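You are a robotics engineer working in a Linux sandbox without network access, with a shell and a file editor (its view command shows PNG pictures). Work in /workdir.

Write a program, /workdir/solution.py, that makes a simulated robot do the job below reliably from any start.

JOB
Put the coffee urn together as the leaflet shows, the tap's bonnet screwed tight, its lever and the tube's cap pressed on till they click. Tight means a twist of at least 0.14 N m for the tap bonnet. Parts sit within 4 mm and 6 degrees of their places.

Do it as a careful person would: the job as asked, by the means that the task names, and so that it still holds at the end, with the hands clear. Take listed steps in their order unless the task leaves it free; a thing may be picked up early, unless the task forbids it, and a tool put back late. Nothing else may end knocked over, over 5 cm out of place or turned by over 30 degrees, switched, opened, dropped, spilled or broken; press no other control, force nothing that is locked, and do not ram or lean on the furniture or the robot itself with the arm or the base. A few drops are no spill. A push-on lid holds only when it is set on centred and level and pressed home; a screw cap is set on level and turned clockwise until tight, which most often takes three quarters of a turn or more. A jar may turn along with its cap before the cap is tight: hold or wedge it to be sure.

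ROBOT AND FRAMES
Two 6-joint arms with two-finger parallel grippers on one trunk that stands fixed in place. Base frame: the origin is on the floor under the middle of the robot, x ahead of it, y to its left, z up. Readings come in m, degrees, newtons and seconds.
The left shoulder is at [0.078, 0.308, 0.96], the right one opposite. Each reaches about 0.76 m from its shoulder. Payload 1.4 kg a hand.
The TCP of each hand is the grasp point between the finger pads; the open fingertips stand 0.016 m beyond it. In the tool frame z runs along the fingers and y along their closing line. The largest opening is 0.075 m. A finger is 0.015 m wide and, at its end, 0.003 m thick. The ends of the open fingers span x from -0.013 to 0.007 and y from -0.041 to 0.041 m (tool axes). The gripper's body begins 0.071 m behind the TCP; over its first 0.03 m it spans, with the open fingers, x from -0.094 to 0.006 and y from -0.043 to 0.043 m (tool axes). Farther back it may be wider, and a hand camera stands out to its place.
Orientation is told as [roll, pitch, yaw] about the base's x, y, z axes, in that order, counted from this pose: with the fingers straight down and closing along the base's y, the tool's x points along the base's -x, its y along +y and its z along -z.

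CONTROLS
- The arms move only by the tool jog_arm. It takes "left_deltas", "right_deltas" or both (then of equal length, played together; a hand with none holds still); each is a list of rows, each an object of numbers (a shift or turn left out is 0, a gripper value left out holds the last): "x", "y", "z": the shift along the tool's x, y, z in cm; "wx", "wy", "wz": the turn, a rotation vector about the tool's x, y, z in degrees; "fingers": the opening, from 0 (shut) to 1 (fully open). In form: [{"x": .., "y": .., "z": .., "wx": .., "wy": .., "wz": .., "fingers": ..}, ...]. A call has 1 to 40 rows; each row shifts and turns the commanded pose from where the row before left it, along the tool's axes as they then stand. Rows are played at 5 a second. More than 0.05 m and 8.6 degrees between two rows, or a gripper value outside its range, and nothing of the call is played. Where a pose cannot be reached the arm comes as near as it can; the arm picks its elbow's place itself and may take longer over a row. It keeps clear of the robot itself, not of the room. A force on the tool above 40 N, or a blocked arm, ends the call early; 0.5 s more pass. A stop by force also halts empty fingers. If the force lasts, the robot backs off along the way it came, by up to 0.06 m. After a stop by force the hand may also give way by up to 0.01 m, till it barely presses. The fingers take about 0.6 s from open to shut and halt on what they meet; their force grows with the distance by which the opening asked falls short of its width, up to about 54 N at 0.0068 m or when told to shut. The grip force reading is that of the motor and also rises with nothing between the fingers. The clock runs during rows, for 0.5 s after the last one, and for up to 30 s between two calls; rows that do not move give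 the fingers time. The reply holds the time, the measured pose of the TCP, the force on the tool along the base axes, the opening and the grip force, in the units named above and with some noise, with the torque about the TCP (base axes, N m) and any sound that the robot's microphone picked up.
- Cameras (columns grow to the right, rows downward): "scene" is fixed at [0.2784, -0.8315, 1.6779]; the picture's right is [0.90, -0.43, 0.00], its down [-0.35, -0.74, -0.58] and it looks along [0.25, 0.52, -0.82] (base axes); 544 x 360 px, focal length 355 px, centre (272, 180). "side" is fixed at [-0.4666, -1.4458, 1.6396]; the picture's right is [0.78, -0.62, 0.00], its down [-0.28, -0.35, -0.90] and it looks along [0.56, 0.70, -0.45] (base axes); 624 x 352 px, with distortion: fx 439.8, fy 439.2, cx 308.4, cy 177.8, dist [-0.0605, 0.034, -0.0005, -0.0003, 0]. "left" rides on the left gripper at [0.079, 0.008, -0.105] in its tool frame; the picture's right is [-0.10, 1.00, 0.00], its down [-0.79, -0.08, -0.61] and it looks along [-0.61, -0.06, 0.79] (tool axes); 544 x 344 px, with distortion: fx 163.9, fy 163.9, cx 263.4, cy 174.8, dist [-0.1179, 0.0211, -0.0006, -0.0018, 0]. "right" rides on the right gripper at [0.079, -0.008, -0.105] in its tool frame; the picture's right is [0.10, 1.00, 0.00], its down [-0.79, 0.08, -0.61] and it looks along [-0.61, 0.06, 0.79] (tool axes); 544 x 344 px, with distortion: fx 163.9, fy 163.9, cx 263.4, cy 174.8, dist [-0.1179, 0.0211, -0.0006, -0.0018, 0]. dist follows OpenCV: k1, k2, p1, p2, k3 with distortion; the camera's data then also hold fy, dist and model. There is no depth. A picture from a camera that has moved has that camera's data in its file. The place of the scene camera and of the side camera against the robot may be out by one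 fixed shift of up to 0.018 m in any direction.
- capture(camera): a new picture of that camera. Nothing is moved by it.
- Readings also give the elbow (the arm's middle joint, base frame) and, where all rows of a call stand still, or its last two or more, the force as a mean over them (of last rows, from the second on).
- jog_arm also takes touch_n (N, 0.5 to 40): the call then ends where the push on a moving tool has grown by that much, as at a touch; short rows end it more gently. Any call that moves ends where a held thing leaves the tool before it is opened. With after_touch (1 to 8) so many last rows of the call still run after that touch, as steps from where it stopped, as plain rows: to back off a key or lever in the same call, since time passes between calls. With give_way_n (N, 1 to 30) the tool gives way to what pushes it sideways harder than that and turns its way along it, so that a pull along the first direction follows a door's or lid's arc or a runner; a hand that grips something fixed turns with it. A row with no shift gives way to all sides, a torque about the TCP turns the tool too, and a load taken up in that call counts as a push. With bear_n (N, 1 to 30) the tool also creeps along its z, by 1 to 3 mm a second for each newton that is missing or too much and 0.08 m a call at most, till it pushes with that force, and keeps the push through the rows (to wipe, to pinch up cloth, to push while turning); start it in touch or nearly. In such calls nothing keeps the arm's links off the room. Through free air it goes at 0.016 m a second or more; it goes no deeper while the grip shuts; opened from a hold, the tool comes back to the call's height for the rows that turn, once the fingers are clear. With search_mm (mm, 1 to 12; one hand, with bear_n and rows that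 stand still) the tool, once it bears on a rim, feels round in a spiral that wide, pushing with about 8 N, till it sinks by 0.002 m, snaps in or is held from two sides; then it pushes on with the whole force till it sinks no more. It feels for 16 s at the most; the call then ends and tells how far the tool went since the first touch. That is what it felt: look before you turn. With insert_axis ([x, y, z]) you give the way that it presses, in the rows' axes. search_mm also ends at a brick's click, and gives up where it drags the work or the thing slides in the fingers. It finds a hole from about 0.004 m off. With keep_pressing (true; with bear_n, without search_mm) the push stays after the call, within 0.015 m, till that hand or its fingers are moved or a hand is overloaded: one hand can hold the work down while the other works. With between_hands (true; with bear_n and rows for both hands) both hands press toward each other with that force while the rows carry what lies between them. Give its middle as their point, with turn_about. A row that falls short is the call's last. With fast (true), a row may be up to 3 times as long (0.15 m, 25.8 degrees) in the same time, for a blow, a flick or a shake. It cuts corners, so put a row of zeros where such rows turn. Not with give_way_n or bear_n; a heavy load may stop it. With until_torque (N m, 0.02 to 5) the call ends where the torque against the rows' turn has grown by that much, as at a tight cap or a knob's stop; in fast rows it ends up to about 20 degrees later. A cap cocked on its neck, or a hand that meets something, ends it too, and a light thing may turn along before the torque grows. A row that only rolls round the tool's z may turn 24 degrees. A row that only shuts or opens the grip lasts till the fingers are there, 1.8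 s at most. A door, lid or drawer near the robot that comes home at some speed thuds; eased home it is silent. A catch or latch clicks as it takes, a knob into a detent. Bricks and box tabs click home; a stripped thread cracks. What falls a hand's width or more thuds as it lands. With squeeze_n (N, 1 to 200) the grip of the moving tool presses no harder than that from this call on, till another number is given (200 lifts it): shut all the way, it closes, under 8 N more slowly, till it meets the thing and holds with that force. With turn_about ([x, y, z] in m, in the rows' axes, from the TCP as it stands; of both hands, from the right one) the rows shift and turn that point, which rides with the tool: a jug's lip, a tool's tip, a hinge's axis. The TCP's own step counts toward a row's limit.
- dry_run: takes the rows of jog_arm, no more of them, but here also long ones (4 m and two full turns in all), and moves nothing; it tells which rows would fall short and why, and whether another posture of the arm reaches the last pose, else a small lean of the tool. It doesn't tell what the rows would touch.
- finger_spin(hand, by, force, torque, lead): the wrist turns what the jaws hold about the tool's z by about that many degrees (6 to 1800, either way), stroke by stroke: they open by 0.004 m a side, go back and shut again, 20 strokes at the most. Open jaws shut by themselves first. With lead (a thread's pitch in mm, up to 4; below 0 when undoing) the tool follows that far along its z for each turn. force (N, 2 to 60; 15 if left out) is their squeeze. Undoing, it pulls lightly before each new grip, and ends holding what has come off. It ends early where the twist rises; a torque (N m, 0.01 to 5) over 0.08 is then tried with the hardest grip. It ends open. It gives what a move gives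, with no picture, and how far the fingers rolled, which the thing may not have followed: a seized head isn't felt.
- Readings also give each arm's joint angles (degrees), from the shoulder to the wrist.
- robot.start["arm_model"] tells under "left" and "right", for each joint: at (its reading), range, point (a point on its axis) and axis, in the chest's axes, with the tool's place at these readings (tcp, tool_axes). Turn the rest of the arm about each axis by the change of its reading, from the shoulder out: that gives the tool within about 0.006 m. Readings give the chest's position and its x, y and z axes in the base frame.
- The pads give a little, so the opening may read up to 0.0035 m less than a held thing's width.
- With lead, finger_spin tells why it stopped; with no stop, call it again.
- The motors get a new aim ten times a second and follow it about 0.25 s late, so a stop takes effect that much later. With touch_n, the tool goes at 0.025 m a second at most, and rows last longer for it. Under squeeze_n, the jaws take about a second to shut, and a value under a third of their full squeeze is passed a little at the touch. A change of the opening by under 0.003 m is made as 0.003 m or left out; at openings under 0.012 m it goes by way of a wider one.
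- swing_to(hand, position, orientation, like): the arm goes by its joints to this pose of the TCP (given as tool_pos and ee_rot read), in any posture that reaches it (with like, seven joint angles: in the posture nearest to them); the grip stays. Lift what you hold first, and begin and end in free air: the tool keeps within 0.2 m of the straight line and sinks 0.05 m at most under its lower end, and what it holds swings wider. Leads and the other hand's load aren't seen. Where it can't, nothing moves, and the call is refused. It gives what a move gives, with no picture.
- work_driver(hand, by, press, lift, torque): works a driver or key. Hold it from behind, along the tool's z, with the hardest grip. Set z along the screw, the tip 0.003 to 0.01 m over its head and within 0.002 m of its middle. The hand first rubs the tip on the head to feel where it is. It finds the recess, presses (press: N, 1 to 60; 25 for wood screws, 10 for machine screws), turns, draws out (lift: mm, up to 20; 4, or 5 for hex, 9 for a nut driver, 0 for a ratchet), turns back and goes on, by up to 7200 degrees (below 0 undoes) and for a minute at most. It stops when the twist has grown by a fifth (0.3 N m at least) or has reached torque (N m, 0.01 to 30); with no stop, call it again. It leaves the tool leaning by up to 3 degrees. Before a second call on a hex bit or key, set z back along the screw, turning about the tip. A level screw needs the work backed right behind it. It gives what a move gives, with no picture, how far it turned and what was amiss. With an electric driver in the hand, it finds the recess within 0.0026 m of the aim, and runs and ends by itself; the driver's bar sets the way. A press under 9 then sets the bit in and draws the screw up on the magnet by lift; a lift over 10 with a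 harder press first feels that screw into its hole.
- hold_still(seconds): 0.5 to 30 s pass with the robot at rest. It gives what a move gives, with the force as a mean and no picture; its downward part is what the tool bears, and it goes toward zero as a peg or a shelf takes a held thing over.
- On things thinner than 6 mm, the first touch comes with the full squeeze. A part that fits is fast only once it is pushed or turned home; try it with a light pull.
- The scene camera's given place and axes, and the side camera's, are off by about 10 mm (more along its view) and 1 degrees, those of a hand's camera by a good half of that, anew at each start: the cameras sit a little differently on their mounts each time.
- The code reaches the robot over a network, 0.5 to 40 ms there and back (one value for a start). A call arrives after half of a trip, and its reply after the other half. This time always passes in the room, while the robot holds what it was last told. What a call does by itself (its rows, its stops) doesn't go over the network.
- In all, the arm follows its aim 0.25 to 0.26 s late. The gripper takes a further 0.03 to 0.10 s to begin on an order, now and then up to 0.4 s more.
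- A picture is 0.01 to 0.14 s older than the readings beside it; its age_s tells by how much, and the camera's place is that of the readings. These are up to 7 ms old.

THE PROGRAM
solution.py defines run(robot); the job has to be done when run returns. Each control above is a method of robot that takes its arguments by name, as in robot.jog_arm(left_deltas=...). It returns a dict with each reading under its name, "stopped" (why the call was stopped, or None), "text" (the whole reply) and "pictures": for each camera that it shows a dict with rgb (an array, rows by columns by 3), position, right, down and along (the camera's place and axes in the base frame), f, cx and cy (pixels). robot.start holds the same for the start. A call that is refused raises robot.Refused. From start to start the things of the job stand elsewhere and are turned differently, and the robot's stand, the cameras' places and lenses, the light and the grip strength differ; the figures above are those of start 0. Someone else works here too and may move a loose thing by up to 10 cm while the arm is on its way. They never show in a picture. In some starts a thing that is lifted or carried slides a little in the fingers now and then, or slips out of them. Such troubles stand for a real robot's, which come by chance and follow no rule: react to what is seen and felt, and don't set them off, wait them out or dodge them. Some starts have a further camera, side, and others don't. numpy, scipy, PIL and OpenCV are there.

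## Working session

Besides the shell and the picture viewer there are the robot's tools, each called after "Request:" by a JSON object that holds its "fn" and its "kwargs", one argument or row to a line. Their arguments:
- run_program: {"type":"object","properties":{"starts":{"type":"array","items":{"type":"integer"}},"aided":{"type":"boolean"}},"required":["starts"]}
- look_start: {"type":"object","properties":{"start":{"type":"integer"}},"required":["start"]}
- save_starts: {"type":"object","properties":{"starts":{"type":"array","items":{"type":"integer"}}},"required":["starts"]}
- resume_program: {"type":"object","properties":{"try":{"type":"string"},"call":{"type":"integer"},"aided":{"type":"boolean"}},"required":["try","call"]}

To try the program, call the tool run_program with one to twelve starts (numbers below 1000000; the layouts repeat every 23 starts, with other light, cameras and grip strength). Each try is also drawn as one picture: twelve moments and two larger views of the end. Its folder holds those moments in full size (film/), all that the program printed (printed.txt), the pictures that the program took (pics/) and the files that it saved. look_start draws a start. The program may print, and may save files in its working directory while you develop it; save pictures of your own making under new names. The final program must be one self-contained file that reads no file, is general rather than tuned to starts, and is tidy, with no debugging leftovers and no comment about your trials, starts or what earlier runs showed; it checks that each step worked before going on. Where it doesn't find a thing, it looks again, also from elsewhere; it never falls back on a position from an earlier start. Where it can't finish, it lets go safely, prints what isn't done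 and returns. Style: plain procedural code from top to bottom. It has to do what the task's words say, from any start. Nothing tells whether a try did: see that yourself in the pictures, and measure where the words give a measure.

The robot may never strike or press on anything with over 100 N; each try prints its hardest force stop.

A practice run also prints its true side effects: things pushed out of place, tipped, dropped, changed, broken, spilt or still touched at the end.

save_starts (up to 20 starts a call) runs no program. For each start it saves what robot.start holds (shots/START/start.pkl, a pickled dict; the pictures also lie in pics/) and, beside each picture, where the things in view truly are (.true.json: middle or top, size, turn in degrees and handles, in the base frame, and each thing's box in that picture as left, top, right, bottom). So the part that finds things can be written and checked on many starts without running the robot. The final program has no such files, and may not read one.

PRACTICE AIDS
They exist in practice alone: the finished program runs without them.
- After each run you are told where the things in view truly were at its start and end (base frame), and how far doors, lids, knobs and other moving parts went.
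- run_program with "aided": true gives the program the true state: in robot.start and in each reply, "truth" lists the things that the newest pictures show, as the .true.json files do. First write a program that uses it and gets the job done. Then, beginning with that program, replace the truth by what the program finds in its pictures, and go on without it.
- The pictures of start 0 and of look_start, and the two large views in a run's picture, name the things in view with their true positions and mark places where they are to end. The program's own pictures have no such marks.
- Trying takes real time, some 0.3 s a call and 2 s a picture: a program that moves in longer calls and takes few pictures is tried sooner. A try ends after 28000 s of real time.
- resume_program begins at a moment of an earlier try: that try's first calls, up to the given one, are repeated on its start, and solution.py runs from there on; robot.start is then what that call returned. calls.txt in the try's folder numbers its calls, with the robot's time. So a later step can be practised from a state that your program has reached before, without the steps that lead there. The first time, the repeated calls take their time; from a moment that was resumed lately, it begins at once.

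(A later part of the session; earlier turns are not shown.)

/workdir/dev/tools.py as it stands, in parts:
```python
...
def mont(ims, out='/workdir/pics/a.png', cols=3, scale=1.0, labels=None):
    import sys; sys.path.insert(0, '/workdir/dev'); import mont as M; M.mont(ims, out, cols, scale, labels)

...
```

Request:
{"fn": "run_program", "kwargs": {
  "starts": [118,119,120,121,122,123,124,125,126,127,128,129]
}}

```text
start 118: the program ran to its end; ended at 644 s after 468 calls; force stops 0; side effects: none; picture: runs/055_start118/film.png
truly, at the start (base frame, m): coffee urn middle [0.634, -0.005, 0.87], turned -96.0 degrees; tap plunger middle [0.399, 0.29, 0.789], turned -93.0 degrees; tap spring middle [0.396, 0.235, 0.77], turned -93.0 degrees; sight tube middle [0.39, 0.12, 0.831], turned -93.0 degrees; pump stem middle [0.343, -0.273, 0.835], turned 157.0 degrees; coffee basket middle [0.583, -0.282, 0.775], turned 83.0 degrees; spreader plate middle [0.437, -0.515, 0.748], turned 114.0 degrees; urn lid middle [0.729, 0.268, 0.764], turned -113.0 degrees; tap bonnet middle [0.363, -0.157, 0.749], turned 75.0 degrees; tap lever middle [0.393, 0.177, 0.788], turned -93.0 degrees; tube cap middle [0.481, -0.175, 0.752], turned -108.0 degrees; tap parts board middle [0.394, 0.205, 0.756], turned -93.0 degrees
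truly, at the end (base frame, m): coffee urn middle [0.515, -0.02, 0.87], turned -78.0 degrees; tap plunger middle [0.395, -0.045, 0.845], turned -150.0 degrees; tap spring middle [0.395, -0.046, 0.844], turned -110.0 degrees; sight tube middle [0.508, -0.123, 0.91], turned -128.0 degrees; pump stem middle [0.556, -0.011, 0.885], turned 168.0 degrees; coffee basket middle [0.556, -0.012, 0.937], turned 113.0 degrees; spreader plate middle [0.556, -0.012, 0.972], turned 176.0 degrees; urn lid middle [0.556, -0.01, 1.015], turned -142.0 degrees; tap bonnet middle [0.395, -0.046, 0.851], turned 67.0 degrees; tap lever middle [0.395, -0.045, 0.887], turned -79.0 degrees; tube cap middle [0.508, -0.123, 0.99], turned -145.0 degrees
The urn is put together.

start 119: the program ran to its end; ended at 920 s after 634 calls; force stops 0; side effects: none; picture: runs/055_start119/film.png
truly, at the start (base frame, m): coffee urn middle [0.637, 0.149, 0.87], turned 96.0 degrees; tap plunger middle [0.397, 0.396, 0.789], turned -85.0 degrees; tap spring middle [0.401, 0.341, 0.77], turned -85.0 degrees; sight tube middle [0.411, 0.227, 0.831], turned -85.0 degrees; pump stem middle [0.427, -0.193, 0.835], turned -180.0 degrees; coffee basket middle [0.612, -0.1, 0.775], turned -98.0 degrees; spreader plate middle [0.588, -0.328, 0.748], turned 59.0 degrees; urn lid middle [0.604, 0.41, 0.764], turned -91.0 degrees; tap bonnet middle [0.425, 0.537, 0.749], turned -2.0 degrees; tap lever middle [0.406, 0.284, 0.788], turned -85.0 degrees; tube cap middle [0.475, -0.051, 0.752], turned 126.0 degrees; tap parts board middle [0.404, 0.312, 0.756], turned -85.0 degrees
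truly, at the end (base frame, m): coffee urn middle [0.496, 0.134, 0.87], turned -178.0 degrees; tap plunger middle [0.492, 0.257, 0.845], turned -112.0 degrees; sight tube middle [0.396, 0.16, 0.91], turned -88.0 degrees; pump stem middle [0.496, 0.092, 0.885], turned -157.0 degrees; coffee basket middle [0.496, 0.093, 0.937], turned -77.0 degrees; spreader plate middle [0.497, 0.092, 0.972], turned 101.0 degrees; urn lid middle [0.497, 0.093, 1.015], turned -129.0 degrees; tap bonnet middle [0.492, 0.257, 0.851], turned -80.0 degrees; tap lever middle [0.492, 0.257, 0.887], turned 0.0 degrees; tube cap middle [0.396, 0.16, 0.99], turned 147.0 degrees; tap parts board middle [0.404, 0.312, 0.756], turned -85.0 degrees
Setback: the tap bonnet is not where it was
The urn is put together.

start 120: the program ran to its end; ended at 969 s after 757 calls; force stops 0; side effects: none; picture: runs/055_start120/film.png
truly, at the start (base frame, m): coffee urn middle [0.665, 0.142, 0.87], turned 178.0 degrees; tap plunger middle [0.343, 0.416, 0.789], turned -86.0 degrees; tap spring middle [0.347, 0.361, 0.77], turned -86.0 degrees; sight tube middle [0.356, 0.247, 0.831], turned -86.0 degrees; pump stem middle [0.419, 0.14, 0.835], turned -131.0 degrees; coffee basket middle [0.597, -0.119, 0.775], turned 180.0 degrees; spreader plate middle [0.532, -0.34, 0.748], turned -81.0 degrees; urn lid middle [0.625, 0.467, 0.764], turned 94.0 degrees; tap bonnet middle [0.43, 0.252, 0.749], turned 78.0 degrees; tap lever middle [0.352, 0.303, 0.788], turned -86.0 degrees; tube cap middle [0.381, 0.0, 0.752], turned 27.0 degrees; tap parts board middle [0.349, 0.331, 0.756], turned -86.0 degrees
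truly, at the end (base frame, m): coffee urn middle [0.51, 0.091, 0.87], turned 179.0 degrees; tap plunger middle [0.512, 0.214, 0.845], turned -111.0 degrees; sight tube middle [0.41, 0.121, 0.91], turned -81.0 degrees; pump stem middle [0.508, 0.05, 0.885], turned -122.0 degrees; coffee basket middle [0.509, 0.05, 0.937], turned -161.0 degrees; spreader plate middle [0.509, 0.05, 0.972], turned -42.0 degrees; urn lid middle [0.508, 0.049, 1.015], turned 53.0 degrees; tap bonnet middle [0.512, 0.214, 0.851], turned 149.0 degrees; tap lever middle [0.512, 0.214, 0.887], turned 0.0 degrees; tube cap middle [0.411, 0.121, 0.99], turned 46.0 degrees; tap parts board middle [0.349, 0.331, 0.756], turned -86.0 degrees
The urn is put together.

start 121: the program ran to its end; ended at 781 s after 569 calls; force stops 0; side effects: none; picture: runs/055_start121/film.png
truly, at the start (base frame, m): coffee urn middle [0.701, -0.04, 0.87], turned -166.0 degrees; tap plunger middle [0.44, 0.278, 0.789], turned -99.0 degrees; tap spring middle [0.432, 0.223, 0.77], turned -99.0 degrees; sight tube middle [0.414, 0.11, 0.831], turned -99.0 degrees; pump stem middle [0.447, -0.232, 0.835], turned -171.0 degrees; coffee basket middle [0.626, -0.325, 0.775], turned -179.0 degrees; spreader plate middle [0.467, -0.529, 0.748], turned 26.0 degrees; urn lid middle [0.666, 0.293, 0.764], turned -86.0 degrees; tap bonnet middle [0.475, -0.133, 0.749], turned -70.0 degrees; tap lever middle [0.423, 0.166, 0.788], turned -99.0 degrees; tube cap middle [0.418, -0.043, 0.752], turned 118.0 degrees; tap parts board middle [0.427, 0.194, 0.756], turned -99.0 degrees
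truly, at the end (base frame, m): coffee urn middle [0.556, 0.013, 0.87], turned 180.0 degrees; tap plunger middle [0.557, 0.135, 0.845], turned -113.0 degrees; sight tube middle [0.456, 0.042, 0.91], turned -101.0 degrees; pump stem middle [0.555, -0.03, 0.885], turned -152.0 degrees; coffee basket middle [0.555, -0.03, 0.937], turned -150.0 degrees; spreader plate middle [0.556, -0.03, 0.972], turned 85.0 degrees; urn lid middle [0.554, -0.029, 1.015], turned -107.0 degrees; tap bonnet middle [0.557, 0.135, 0.851], turned -86.0 degrees; tap lever middle [0.557, 0.135, 0.887], turned -2.0 degrees; tube cap middle [0.457, 0.042, 0.99], turned 137.0 degrees
The urn is put together.

start 122: the program ran to its end; ended at 755 s after 527 calls; force stops 0; side effects: none; picture: runs/055_start122/film.png
truly, at the start (base frame, m): coffee urn middle [0.607, 0.006, 0.87], turned -87.0 degrees; tap plunger middle [0.405, 0.434, 0.789], turned -73.0 degrees; tap spring middle [0.421, 0.381, 0.77], turned -73.0 degrees; sight tube middle [0.454, 0.271, 0.831], turned -73.0 degrees; pump stem middle [0.516, -0.211, 0.835], turned 54.0 degrees; coffee basket middle [0.701, -0.264, 0.775], turned 140.0 degrees; spreader plate middle [0.556, -0.468, 0.748], turned 170.0 degrees; urn lid middle [0.63, 0.411, 0.764], turned -125.0 degrees; tap bonnet middle [0.534, 0.202, 0.749], turned 54.0 degrees; tap lever middle [0.438, 0.326, 0.788], turned -73.0 degrees; tube cap middle [0.399, 0.066, 0.752], turned -163.0 degrees; tap parts board middle [0.43, 0.352, 0.756], turned -73.0 degrees
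truly, at the end (base frame, m): coffee urn middle [0.497, -0.014, 0.87], turned -85.0 degrees; tap plunger middle [0.375, -0.024, 0.845], turned -156.0 degrees; sight tube middle [0.477, -0.116, 0.91], turned -106.0 degrees; pump stem middle [0.539, -0.011, 0.885], turned 69.0 degrees; coffee basket middle [0.538, -0.011, 0.937], turned -173.0 degrees; spreader plate middle [0.539, -0.01, 0.972], turned -143.0 degrees; urn lid middle [0.539, -0.009, 1.015], turned -167.0 degrees; tap bonnet middle [0.375, -0.025, 0.851], turned 55.0 degrees; tap lever middle [0.375, -0.024, 0.887], turned -84.0 degrees; tube cap middle [0.478, -0.115, 0.99], turned -127.0 degrees; tap parts board middle [0.43, 0.352, 0.756], turned -73.0 degrees
Setback: the right arm was stopped: stopped in row 5 (right hand): the held thing left the tool; the commanded pose is now the measured one
Setback: the coffee basket has slipped out of the right hand
The urn is put together.

start 123: the program ran to its end; ended at 747 s after 525 calls; force stops 0; side effects: none; picture: runs/055_start123/film.png
truly, at the start (base frame, m): coffee urn middle [0.627, 0.124, 0.87], turned -177.0 degrees; tap plunger middle [0.36, 0.349, 0.789], turned -96.0 degrees; tap spring middle [0.354, 0.295, 0.77], turned -96.0 degrees; sight tube middle [0.341, 0.18, 0.831], turned -96.0 degrees; pump stem middle [0.487, -0.181, 0.835], turned 147.0 degrees; coffee basket middle [0.655, -0.182, 0.775], turned 114.0 degrees; spreader plate middle [0.461, -0.361, 0.748], turned 154.0 degrees; urn lid middle [0.606, 0.44, 0.764], turned 52.0 degrees; tap bonnet middle [0.43, 0.358, 0.749], turned 92.0 degrees; tap lever middle [0.348, 0.237, 0.788], turned -96.0 degrees; tube cap middle [0.404,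 0.088, 0.752], turned -82.0 degrees; tap parts board middle [0.351, 0.265, 0.756], turned -96.0 degrees
truly, at the end (base frame, m): coffee urn middle [0.522, 0.047, 0.87], turned -149.0 degrees; tap plunger middle [0.459, 0.152, 0.845], turned -170.0 degrees; sight tube middle [0.423, 0.02, 0.91], turned -119.0 degrees; pump stem middle [0.543, 0.011, 0.885], turned 160.0 degrees; coffee basket middle [0.544, 0.01, 0.937], turned 166.0 degrees; spreader plate middle [0.544, 0.011, 0.972], turned -168.0 degrees; urn lid middle [0.544, 0.011, 1.015], turned 12.0 degrees; tap bonnet middle [0.459, 0.152, 0.851], turned 44.0 degrees; tap lever middle [0.459, 0.152, 0.887], turned 30.0 degrees; tube cap middle [0.422, 0.02, 0.99], turned -71.0 degrees; tap parts board middle [0.351, 0.265, 0.756], turned -96.0 degrees
Setback: the spreader plate is not where it was
The urn is put together.

start 124: the program ran to its end; ended at 526 s after 221 calls; force stops 0; side effects: none; picture: runs/055_start124/film.png
truly, at the start (base frame, m): coffee urn middle [0.644, -0.012, 0.87], turned -15.0 degrees; tap plunger middle [0.453, 0.37, 0.789], turned -110.0 degrees; tap spring middle [0.434, 0.318, 0.77], turned -110.0 degrees; sight tube middle [0.395, 0.21, 0.831], turned -110.0 degrees; pump stem middle [0.336, -0.242, 0.835], turned 37.0 degrees; coffee basket middle [0.648, -0.383, 0.775], turned -74.0 degrees; spreader plate middle [0.414, -0.503, 0.748], turned -67.0 degrees; urn lid middle [0.712, 0.324, 0.764], turned -103.0 degrees; tap bonnet middle [0.431, -0.114, 0.749], turned 150.0 degrees; tap lever middle [0.414, 0.263, 0.788], turned -110.0 degrees; tube cap middle [0.49, -0.232, 0.752], turned 117.0 degrees; tap parts board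 middle [0.424, 0.29, 0.756], turned -110.0 degrees
truly, at the end (base frame, m): coffee urn middle [0.492, 0.013, 0.87], turned -56.0 degrees; tap plunger middle [0.39, -0.053, 0.845], turned -167.0 degrees; sight tube middle [0.395, 0.21, 0.831], turned -110.0 degrees; pump stem middle [0.336, -0.242, 0.835], turned 37.0 degrees; coffee basket middle [0.648, -0.383, 0.775], turned -74.0 degrees; spreader plate middle [0.414, -0.503, 0.748], turned -67.0 degrees; urn lid middle [0.712, 0.324, 0.764], turned -103.0 degrees; tap bonnet middle [0.402, -0.032, 0.749], turned 150.0 degrees; tap lever middle [0.414, 0.263, 0.788], turned -110.0 degrees; tube cap middle [0.49, -0.232, 0.752], turned 117.0 degrees
Setback: the tap bonnet is not where it was
Setback: the tap bonnet cannot be taken so that it goes in
Setback: the tap bonnet cannot be taken so that it goes in
Setback: the tap bonnet cannot be taken so that it goes in
Setback: the tap bonnet cannot be taken so that it goes in
Setback: the tap bonnet cannot be taken so that it goes in
Setback: the tap bonnet cannot be taken so that it goes in
Setback: the tap bonnet cannot be taken so that it goes in
Not done: the urn still lacks the tap bonnet, tap lever, sight tube, tube cap, pump stem, coffee basket, spreader plate, urn lid.

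start 125: the program ran to its end; ended at 827 s after 594 calls; force stops 0; side effects: none; picture: runs/055_start125/film.png
truly, at the start (base frame, m): coffee urn middle [0.662, -0.1, 0.87], turned -94.0 degrees; tap plunger middle [0.461, 0.192, 0.789], turned -90.0 degrees; tap spring middle [0.461, 0.137, 0.77], turned -90.0 degrees; sight tube middle [0.462, 0.022, 0.831], turned -90.0 degrees; pump stem middle [0.394, -0.271, 0.835], turned 127.0 degrees; coffee basket middle [0.571, -0.327, 0.775], turned 2.0 degrees; spreader plate middle [0.496, -0.535, 0.748], turned 176.0 degrees; urn lid middle [0.723, 0.232, 0.764], turned -112.0 degrees; tap bonnet middle [0.492, 0.301, 0.749], turned -42.0 degrees; tap lever middle [0.462, 0.079, 0.788], turned -90.0 degrees; tube cap middle [0.41, -0.129, 0.752], turned -64.0 degrees; tap parts board middle [0.462, 0.107, 0.756], turned -90.0 degrees
truly, at the end (base frame, m): coffee urn middle [0.497, -0.136, 0.87], turned -10.0 degrees; tap plunger middle [0.476, -0.257, 0.845], turned -38.0 degrees; sight tube middle [0.59, -0.182, 0.91], turned -38.0 degrees; pump stem middle [0.505, -0.095, 0.885], turned -130.0 degrees; coffee basket middle [0.505, -0.095, 0.937], turned 112.0 degrees; spreader plate middle [0.506, -0.096, 0.972], turned -53.0 degrees; urn lid middle [0.505, -0.094, 1.015], turned -142.0 degrees; tap bonnet middle [0.475, -0.256, 0.851], turned 22.0 degrees; tap lever middle [0.476, -0.257, 0.887], turned -20.0 degrees; tube cap middle [0.59, -0.182, 0.99], turned -6.0 degrees
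The urn is put together.

start 126: the program ran to its end; ended at 928 s after 635 calls; force stops 0; side effects: none; picture: runs/055_start126/film.png
truly, at the start (base frame, m): coffee urn middle [0.664, -0.117, 0.87], turned -91.0 degrees; tap plunger middle [0.408, 0.284, 0.789], turned -55.0 degrees; tap spring middle [0.439, 0.239, 0.77], turned -55.0 degrees; sight tube middle [0.505, 0.145, 0.831], turned -55.0 degrees; pump stem middle [0.433, -0.268, 0.835], turned 22.0 degrees; coffee basket middle [0.676, -0.358, 0.775], turned -76.0 degrees; spreader plate middle [0.53, -0.596, 0.748], turned -168.0 degrees; urn lid middle [0.782, 0.186, 0.764], turned 118.0 degrees; tap bonnet middle [0.457, -0.077, 0.749], turned -73.0 degrees; tap lever middle [0.473, 0.191, 0.788], turned -55.0 degrees; tube cap middle [0.525, -0.451, 0.752], turned 10.0 degrees; tap parts board middle [0.456, 0.214, 0.756], turned -55.0 degrees
truly, at the end (base frame, m): coffee urn middle [0.514, -0.012, 0.87], turned -98.0 degrees; tap plunger middle [0.393, 0.004, 0.845], turned -99.0 degrees; tap spring middle [0.393, 0.004, 0.844], turned -89.0 degrees; sight tube middle [0.472, -0.107, 0.91], turned -57.0 degrees; pump stem middle [0.556, -0.018, 0.885], turned 56.0 degrees; coffee basket middle [0.555, -0.018, 0.937], turned -44.0 degrees; spreader plate middle [0.556, -0.018, 0.972], turned -125.0 degrees; urn lid middle [0.557, -0.017, 1.015], turned 99.0 degrees; tap bonnet middle [0.393, 0.004, 0.851], turned -81.0 degrees; tap lever middle [0.393, 0.004, 0.887], turned -99.0 degrees; tube cap middle [0.473, -0.107, 0.99], turned 53.0 degrees
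Setback: the coffee urn is not where it was
Setback: the right hand was stopped: stopped in row 4 (right hand): the held thing left the tool; the commanded pose is now the measured one
Setback: the pump stem has slipped out of the right hand
Setback: the left hand was stopped: stopped in row 4 (left hand): the held thing left the tool; the commanded pose is now the measured one
Setback: the urn lid has slipped out of the left hand
Setback: the left arm was stopped: stopped in row 5 (left hand): the held thing left the tool; the commanded pose is now the measured one
Setback: the urn lid has slipped out of the left hand
The urn is put together.

start 127: the program ran to its end; ended at 866 s after 619 calls; force stops 0; side effects: none; picture: runs/055_start127/film.png
truly, at the start (base frame, m): coffee urn middle [0.709, 0.136, 0.87], turned -48.0 degrees; tap plunger middle [0.445, 0.339, 0.789], turned -82.0 degrees; tap spring middle [0.453, 0.285, 0.77], turned -82.0 degrees; sight tube middle [0.468, 0.171, 0.831], turned -82.0 degrees; pump stem middle [0.481, -0.019, 0.835], turned -73.0 degrees; coffee basket middle [0.693, -0.202, 0.775], turned -100.0 degrees; spreader plate middle [0.516, -0.301, 0.748], turned -161.0 degrees; urn lid middle [0.715, 0.537, 0.764], turned -178.0 degrees; tap bonnet middle [0.484, 0.498, 0.749], turned 107.0 degrees; tap lever middle [0.46, 0.227, 0.788], turned -82.0 degrees; tube cap middle [0.463, -0.148, 0.752], turned -161.0 degrees; tap parts board middle [0.457, 0.255, 0.756], turned -82.0 degrees
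truly, at the end (base frame, m): coffee urn middle [0.51, -0.023, 0.87], turned -56.0 degrees; tap plunger middle [0.408, -0.092, 0.845], turned -144.0 degrees; sight tube middle [0.543, -0.121, 0.91], turned -76.0 degrees; pump stem middle [0.545, 0.001, 0.885], turned -130.0 degrees; coffee basket middle [0.545, 0.0, 0.937], turned -75.0 degrees; spreader plate middle [0.545, 0.001, 0.972], turned -127.0 degrees; urn lid middle [0.545, 0.003, 1.015], turned 126.0 degrees; tap bonnet middle [0.409, -0.092, 0.851], turned 36.0 degrees; tap lever middle [0.408, -0.092, 0.887], turned -56.0 degrees; tube cap middle [0.543, -0.121, 0.99], turned 133.0 degrees
Setback: the pump stem did not go in
The urn is put together.

start 128: the program ran to its end; ended at 771 s after 586 calls; force stops 1, the hardest at 40 N; side effects: none; picture: runs/055_start128/film.png
truly, at the start (base frame, m): coffee urn middle [0.56, 0.549, 0.87], turned 145.0 degrees; tap plunger middle [0.076, 0.565, 0.789], turned -51.0 degrees; tap spring middle [0.11, 0.522, 0.77], turned -51.0 degrees; sight tube middle [0.183, 0.433, 0.831], turned -51.0 degrees; pump stem middle [0.368, 0.362, 0.835], turned 57.0 degrees; coffee basket middle [0.51, 0.196, 0.775], turned 129.0 degrees; spreader plate middle [0.684, 0.025, 0.748], turned 2.0 degrees; urn lid middle [0.344, 0.779, 0.764], turned 51.0 degrees; tap bonnet middle [0.185, 0.558, 0.749], turned -162.0 degrees; tap lever middle [0.147, 0.477, 0.788], turned -51.0 degrees; tube cap middle [0.259, 0.484, 0.752], turned -171.0 degrees; tap parts board middle [0.129, 0.499, 0.756], turned -51.0 degrees
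truly, at the end (base frame, m): coffee urn middle [0.507, 0.471, 0.87], turned -148.0 degrees; tap plunger middle [0.443, 0.576, 0.845], turned -150.0 degrees; sight tube middle [0.408, 0.444, 0.911], turned -135.0 degrees; pump stem middle [0.53, 0.434, 0.885], turned 64.0 degrees; coffee basket middle [0.53, 0.434, 0.937], turned 155.0 degrees; spreader plate middle [0.529, 0.434, 0.972], turned -18.0 degrees; urn lid middle [0.527, 0.434, 1.015], turned 14.0 degrees; tap bonnet middle [0.442, 0.575, 0.851], turned 103.0 degrees; tap lever middle [0.443, 0.576, 0.887], turned -148.0 degrees; tube cap middle [0.407, 0.443, 0.99], turned 111.0 degrees; tap parts board middle [0.128, 0.499, 0.756], turned -51.0 degrees
Setback: the tap plunger did not go in
The urn is put together.

start 129: the program ran to its end; ended at 983 s after 696 calls; force stops 0; side effects: none; picture: runs/055_start129/film.png
truly, at the start (base frame, m): coffee urn middle [0.745, 0.12, 0.87], turned 10.0 degrees; tap plunger middle [0.482, 0.38, 0.789], turned -90.0 degrees; tap spring middle [0.482, 0.325, 0.77], turned -90.0 degrees; sight tube middle [0.483, 0.21, 0.831], turned -90.0 degrees; pump stem middle [0.477, -0.176, 0.835], turned -147.0 degrees; coffee basket middle [0.676, -0.229, 0.775], turned -71.0 degrees; spreader plate middle [0.452, -0.347, 0.748], turned -86.0 degrees; urn lid middle [0.738, 0.436, 0.764], turned -30.0 degrees; tap bonnet middle [0.451, 0.107, 0.749], turned 116.0 degrees; tap lever middle [0.483, 0.267, 0.788], turned -90.0 degrees; tube cap middle [0.421, 0.032, 0.752], turned -72.0 degrees; tap parts board middle [0.482, 0.295, 0.756], turned -90.0 degrees
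truly, at the end (base frame, m): coffee urn middle [0.475, -0.018, 0.87], turned -99.0 degrees; tap plunger middle [0.354, 0.001, 0.845], turned -157.0 degrees; sight tube middle [0.432, -0.112, 0.91], turned -118.0 degrees; pump stem middle [0.516, -0.025, 0.885], turned -137.0 degrees; coffee basket middle [0.516, -0.025, 0.937], turned -61.0 degrees; spreader plate middle [0.517, -0.025, 0.972], turned -55.0 degrees; urn lid middle [0.518, -0.025, 1.015], turned -69.0 degrees; tap bonnet middle [0.354, 0.001, 0.851], turned 141.0 degrees; tap lever middle [0.354, 0.001, 0.887], turned -99.0 degrees; tube cap middle [0.431, -0.112, 0.99], turned -71.0 degrees
The urn is put together.
```

View /workdir/runs/055_start124/film.png

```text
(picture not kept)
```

```bash
cd /workdir; ls runs/055_start125; ls runs/055_start125/pics | wc -l; ls runs/055_start125/pics | head -5; sed -n 1,5p runs/055_start125/calls.txt | cut -c1-250; cat dev/km.py; cat dev/stub.sh dev/load.py
```

```text
calls.txt
film
film.png
pics
printed.txt
solution.py
378
000_left.json
000_left.png
000_right.json
000_right.png
000_scene.json
1 1.2 s jog_arm
2 3.8 s jog_arm
3 4.9 s jog_arm
4 7.8 s jog_arm
5 11.4 s jog_arm
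# map of holds for a lying part on a bare table
import sys
args=sys.argv[1:]; __name__='x'
exec(open('/workdir/dev/ks.py').read())
robot=setup(0); NOW['setbacks']=0
for nm in args[0].split(','):
  name=globals()[nm]; print(nm)
  for r in (0.25,0.33,0.42,0.52):
    row=[]
    for b in range(0,181,30):
        P=standing(0.06+r,0.3,b+1)@rest(name,*RESTS[name][0]); believe_resting(name,P); H=all_holds(name); tools=P@H
        t=ease('left',np.stack([tools, shift(z=0.035) @ tools, backed(tools, 0.045)], -3),solids_of({name:P},SURROUNDINGS),gape(name))
        p=bearing(-H[...,2,[2,0]])[t>0.5]
        row.append(('%d..%d'%(p[p>0].min(),p[p>0].max()) if (p>0).any() else '')+('/%d..%d'%(p[p<0].max(),p[p<0].min()) if (p<0).any() else ''))
    print(' ',r,' | '.join('%-18s'%x for x in row))
#!/bin/bash
printf "exec(open('/workdir/dev/load.py').read())\nrun = full\n" > /workdir/solution.py
import glob as _g
for _f in sorted(_g.glob('/workdir/src/*.py'))+['/workdir/dev/tools.py']:
    exec(compile(open(_f).read(),_f,'exec'),globals())
```

```bash
cd /workdir && cat > dev/pv.py <<'E'
# python3 dev/pv.py RUN "a:b" "(x0,y0,x1,y1)" cols scale [cam]: crops of the program's own pictures (turned upright)
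import sys,glob,os,numpy as np,cv2
sys.path.insert(0,'/workdir/dev'); import mont as M
run=sorted(glob.glob('/workdir/runs/'+sys.argv[1]+'*'))[0]; want=set(eval('np.r_[%s]'%sys.argv[2]).tolist()); x0,y0,x1,y1=eval(sys.argv[3]); ims=[];L=[]
for f in sorted(glob.glob(run+'/pics/*.png')):
    b=os.path.basename(f)[:-4]; n,c=b.split('_')
    if int(n) in want and (len(sys.argv)<7 or c==sys.argv[6]):
        im=cv2.imread(f)[...,::-1]; im=im[::-1,::-1] if c in('left','right') else im
        ims.append(((im[y0:y1,x0:x1]/255.)**.7*255).astype(np.uint8)); L.append(b)
M.mont(ims,'/workdir/pics/a.png',int(sys.argv[4]),float(sys.argv[5]),L)
E
ls runs/055_start125/pics | grep png | tr '\n' ' ' | sed 's/.png//g; s/_left/l/g; s/_right/r/g; s/_scene/s/g' | cut -c1-1200; python3 dev/pv.py 055_start125 "60:130" "(190,100,370,280)" 12 0.7
```

```text
000l 000r 000s 000_side 007l 010l 012l 015r 017r 019r 020s 024l 025r 030r 033r 050l 051r 059l 061l 063l 066r 068r 070r 071s 075l 077l 083l 086l 088l 090l 092l 098l 101l 105l 106r 111l 113l 118l 121l 123l 125l 127l 133l 136l 139l 140r 145l 147l 153l 155l 157l 159l 161l 168l 170l 172l 174l 181l 183l 185l 187l 193l 259l 262l 263r 267l 269l 275l 277l 279l 281l 283l 288l 298l 301l 302r 306r 308r 314r 316r 318r 320r 322r 327r 329r 332r 334r 337r 340l 341r 345r 347r 353r 355r 357r 359r 361r 367r 377r 380l 381r 385r 387r 392r 394r 396r 399r 404r 407r 410l 411r 415r 417r 422r 428l 429r 430l 432r 433l 435r 436l 444r 445l 447r 448l 451r 455l 456r 460r 462r 467r 469r 470l 472r 473l 475r 476l 481r 482l 485r 489l 490r 494r 496r 511l 512r 518l 520l 522l 524r 526r 528r 529s 532l 534l 549l 550r 556l 558l 560l 562r 564r 566r 567s 570l 572l 586l 587r 594l 596l 598l 600r 602r 604r 605s 608l 610l 615l 619r 620l 621r 623l 624r 626l 627r 632l 633r 636l 637r 
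```

View /workdir/pics/a.png

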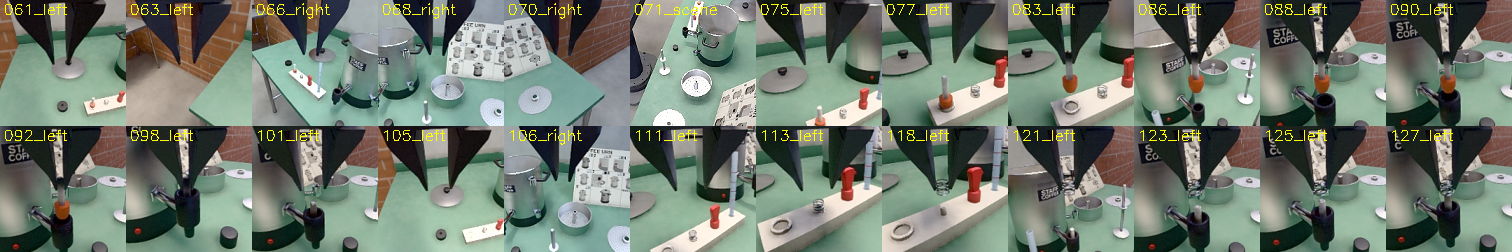

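```bash
cd /workdir && python3 dev/pv.py 055_start125 "267:300,489:640" "(150,80,410,300)" 9 0.7 left
```

```text
(no output)
```

View /workdir/pics/a.png

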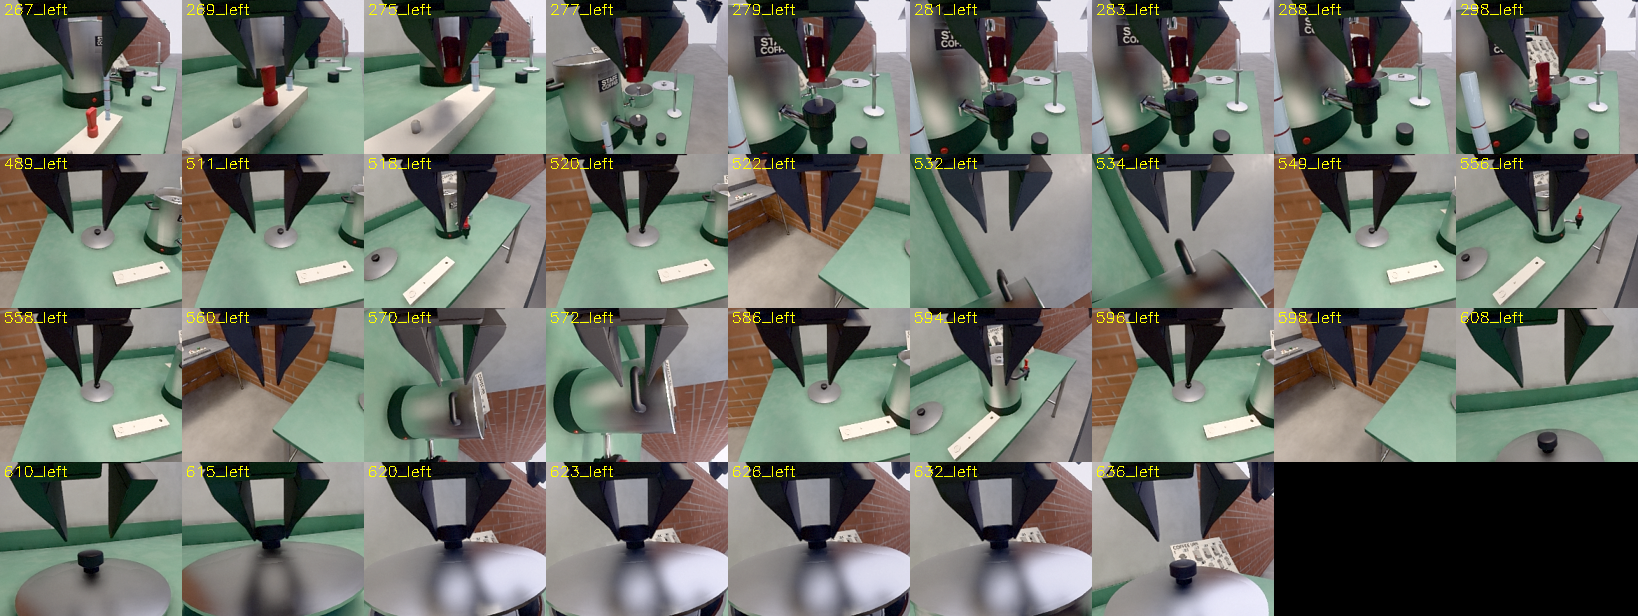

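```bash
cd /workdir && dev/stub.sh && python3 dev/pv.py 055_start125 "298,306,357,394,490,494,496,512,524,526,550,562" "(0,40,544,344)" 4 0.8
```

```text
(no output)
```

View /workdir/pics/a.png

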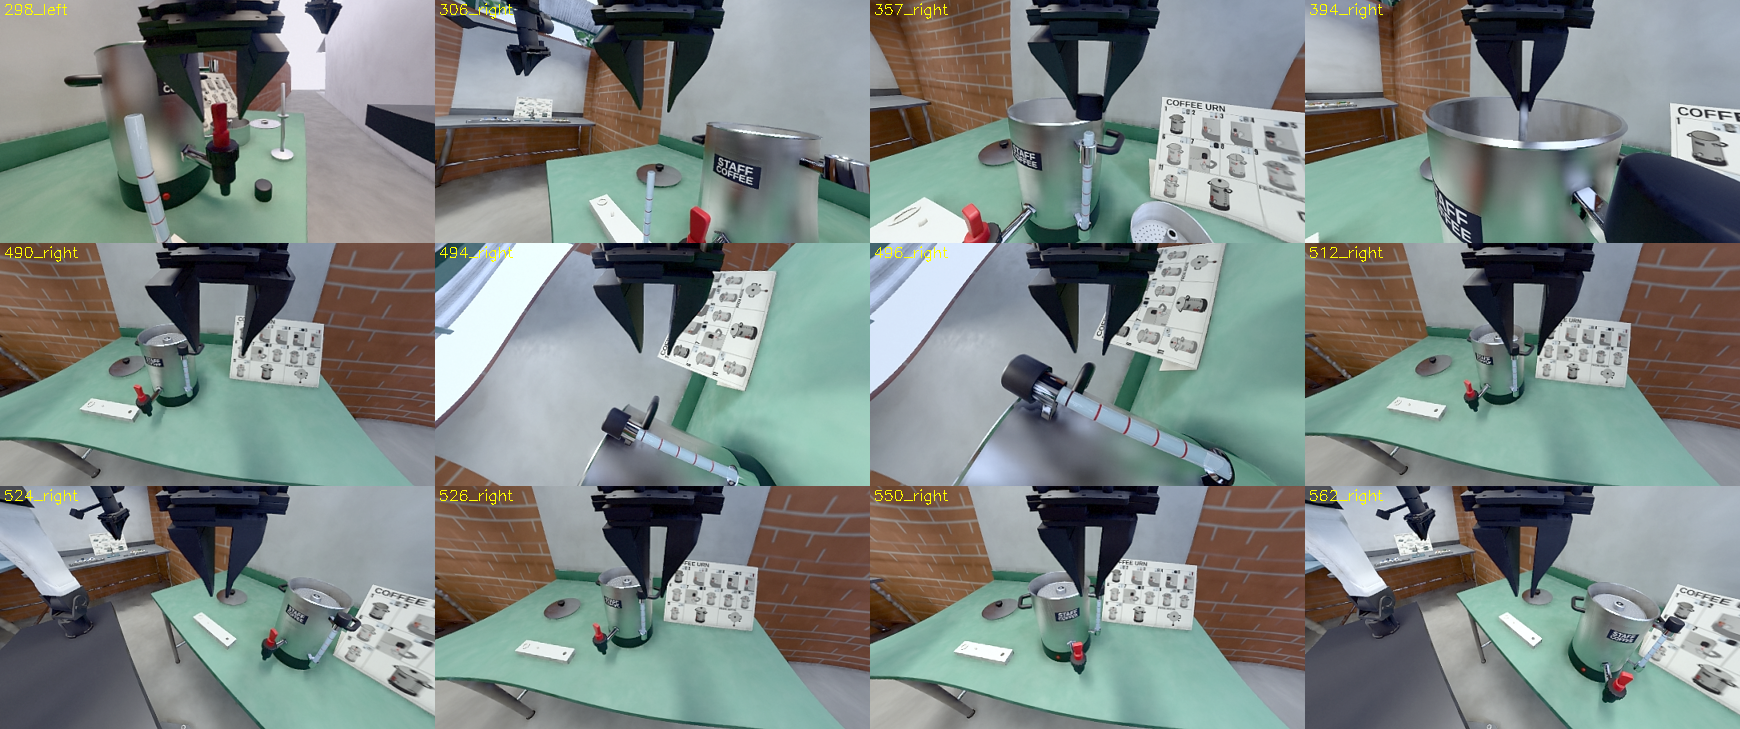

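Request:
{"fn": "run_program", "kwargs": {
  "starts": [125,120,127,128],
  "aided": true
}}

```text
start 125: the program ran to its end; ended at 959 s after 658 calls; force stops 0; side effects: none; picture: runs/056_start125/film.png
truly, at the start (base frame, m): coffee urn middle [0.662, -0.1, 0.87], turned -94.0 degrees; tap plunger middle [0.461, 0.192, 0.789], turned -90.0 degrees; tap spring middle [0.461, 0.137, 0.77], turned -90.0 degrees; sight tube middle [0.462, 0.022, 0.831], turned -90.0 degrees; pump stem middle [0.394, -0.271, 0.835], turned 127.0 degrees; coffee basket middle [0.571, -0.327, 0.775], turned 2.0 degrees; spreader plate middle [0.496, -0.535, 0.748], turned 176.0 degrees; urn lid middle [0.723, 0.232, 0.764], turned -112.0 degrees; tap bonnet middle [0.492, 0.301, 0.749], turned -42.0 degrees; tap lever middle [0.462, 0.079, 0.788], turned -90.0 degrees; tube cap middle [0.41, -0.129, 0.752], turned -64.0 degrees; tap parts board middle [0.462, 0.107, 0.756], turned -90.0 degrees
truly, at the end (base frame, m): coffee urn middle [0.494, -0.154, 0.87], turned 13.0 degrees; tap plunger middle [0.524, -0.273, 0.845], turned 7.0 degrees; sight tube middle [0.598, -0.158, 0.91], turned -9.0 degrees; pump stem middle [0.484, -0.113, 0.885], turned -127.0 degrees; coffee basket middle [0.484, -0.112, 0.937], turned 137.0 degrees; spreader plate middle [0.484, -0.113, 0.972], turned -9.0 degrees; urn lid middle [0.484, -0.111, 1.015], turned -148.0 degrees; tap bonnet middle [0.523, -0.273, 0.851], turned 44.0 degrees; tap lever middle [0.523, -0.273, 0.887], turned 15.0 degrees; tube cap middle [0.597, -0.158, 0.99], turned 19.0 degrees
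Setback: the right hand was stopped: stopped in row 4 (right hand): the held thing left the tool; the commanded pose is now the measured one
Setback: the spreader plate has slipped out of the right hand
The urn is put together.

start 120: the program ran to its end; ended at 855 s after 601 calls; force stops 0; side effects: none; picture: runs/056_start120/film.png
truly, at the start (base frame, m): coffee urn middle [0.665, 0.142, 0.87], turned 178.0 degrees; tap plunger middle [0.343, 0.416, 0.789], turned -86.0 degrees; tap spring middle [0.347, 0.361, 0.77], turned -86.0 degrees; sight tube middle [0.356, 0.247, 0.831], turned -86.0 degrees; pump stem middle [0.419, 0.14, 0.835], turned -131.0 degrees; coffee basket middle [0.597, -0.119, 0.775], turned 180.0 degrees; spreader plate middle [0.532, -0.34, 0.748], turned -81.0 degrees; urn lid middle [0.625, 0.467, 0.764], turned 94.0 degrees; tap bonnet middle [0.43, 0.252, 0.749], turned 78.0 degrees; tap lever middle [0.352, 0.303, 0.788], turned -86.0 degrees; tube cap middle [0.381, 0.0, 0.752], turned 27.0 degrees; tap parts board middle [0.349, 0.331, 0.756], turned -86.0 degrees
truly, at the end (base frame, m): coffee urn middle [0.598, 0.148, 0.87], turned 178.0 degrees; tap plunger middle [0.602, 0.271, 0.845], turned -125.0 degrees; sight tube middle [0.5, 0.181, 0.91], turned -61.0 degrees; pump stem middle [0.596, 0.107, 0.885], turned -124.0 degrees; coffee basket middle [0.596, 0.106, 0.937], turned -154.0 degrees; spreader plate middle [0.597, 0.106, 0.972], turned -13.0 degrees; urn lid middle [0.595, 0.106, 1.015], turned 62.0 degrees; tap bonnet middle [0.603, 0.271, 0.851], turned 74.0 degrees; tap lever middle [0.602, 0.271, 0.887], turned -1.0 degrees; tube cap middle [0.5, 0.181, 0.99], turned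 56.0 degrees; tap parts board middle [0.349, 0.331, 0.756], turned -86.0 degrees
Setback: the tap bonnet is not where it was
Setback: the coffee basket did not go in
The urn is put together.

start 127: the program ran to its end; ended at 863 s after 583 calls; force stops 0; side effects: none; picture: runs/056_start127/film.png
truly, at the start (base frame, m): coffee urn middle [0.709, 0.136, 0.87], turned -48.0 degrees; tap plunger middle [0.445, 0.339, 0.789], turned -82.0 degrees; tap spring middle [0.453, 0.285, 0.77], turned -82.0 degrees; sight tube middle [0.468, 0.171, 0.831], turned -82.0 degrees; pump stem middle [0.481, -0.019, 0.835], turned -73.0 degrees; coffee basket middle [0.693, -0.202, 0.775], turned -100.0 degrees; spreader plate middle [0.516, -0.301, 0.748], turned -161.0 degrees; urn lid middle [0.715, 0.537, 0.764], turned -178.0 degrees; tap bonnet middle [0.484, 0.498, 0.749], turned 107.0 degrees; tap lever middle [0.46, 0.227, 0.788], turned -82.0 degrees; tube cap middle [0.463, -0.148, 0.752], turned -161.0 degrees; tap parts board middle [0.457, 0.255, 0.756], turned -82.0 degrees
truly, at the end (base frame, m): coffee urn middle [0.506, -0.018, 0.87], turned -45.0 degrees; tap plunger middle [0.42, -0.105, 0.845], turned -134.0 degrees; sight tube middle [0.557, -0.107, 0.91], turned -65.0 degrees; pump stem middle [0.536, 0.013, 0.885], turned -88.0 degrees; coffee basket middle [0.536, 0.013, 0.937], turned -74.0 degrees; spreader plate middle [0.537, 0.014, 0.972], turned -125.0 degrees; urn lid middle [0.536, 0.014, 1.015], turned 127.0 degrees; tap bonnet middle [0.42, -0.105, 0.851], turned 96.0 degrees; tap lever middle [0.42, -0.105, 0.887], turned -44.0 degrees; tube cap middle [0.557, -0.108, 0.99], turned 125.0 degrees
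Setback: the pump stem has slipped out of the right hand
The urn is put together.

start 128: the program ran to its end; ended at 737 s after 534 calls; force stops 0; side effects: none; picture: runs/056_start128/film.png
truly, at the start (base frame, m): coffee urn middle [0.56, 0.549, 0.87], turned 145.0 degrees; tap plunger middle [0.076, 0.565, 0.789], turned -51.0 degrees; tap spring middle [0.11, 0.522, 0.77], turned -51.0 degrees; sight tube middle [0.183, 0.433, 0.831], turned -51.0 degrees; pump stem middle [0.368, 0.362, 0.835], turned 57.0 degrees; coffee basket middle [0.51, 0.196, 0.775], turned 129.0 degrees; spreader plate middle [0.684, 0.025, 0.748], turned 2.0 degrees; urn lid middle [0.344, 0.779, 0.764], turned 51.0 degrees; tap bonnet middle [0.185, 0.558, 0.749], turned -162.0 degrees; tap lever middle [0.147, 0.477, 0.788], turned -51.0 degrees; tube cap middle [0.259, 0.484, 0.752], turned -171.0 degrees; tap parts board middle [0.129, 0.499, 0.756], turned -51.0 degrees
truly, at the end (base frame, m): coffee urn middle [0.508, 0.528, 0.87], turned -145.0 degrees; tap plunger middle [0.438, 0.629, 0.845], turned -85.0 degrees; sight tube middle [0.411, 0.495, 0.91], turned -126.0 degrees; pump stem middle [0.533, 0.495, 0.885], turned 64.0 degrees; coffee basket middle [0.533, 0.495, 0.937], turned 165.0 degrees; spreader plate middle [0.533, 0.495, 0.972], turned 57.0 degrees; urn lid middle [0.533, 0.494, 1.015], turned 16.0 degrees; tap bonnet middle [0.438, 0.629, 0.851], turned 88.0 degrees; tap lever middle [0.438, 0.629, 0.887], turned -146.0 degrees; tube cap middle [0.411, 0.494, 0.99], turned 125.0 degrees; tap parts board middle [0.129, 0.499, 0.756], turned -51.0 degrees
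Setback: the coffee urn is not where it was
Setback: the tap lever did not go in
The urn is put together.
```

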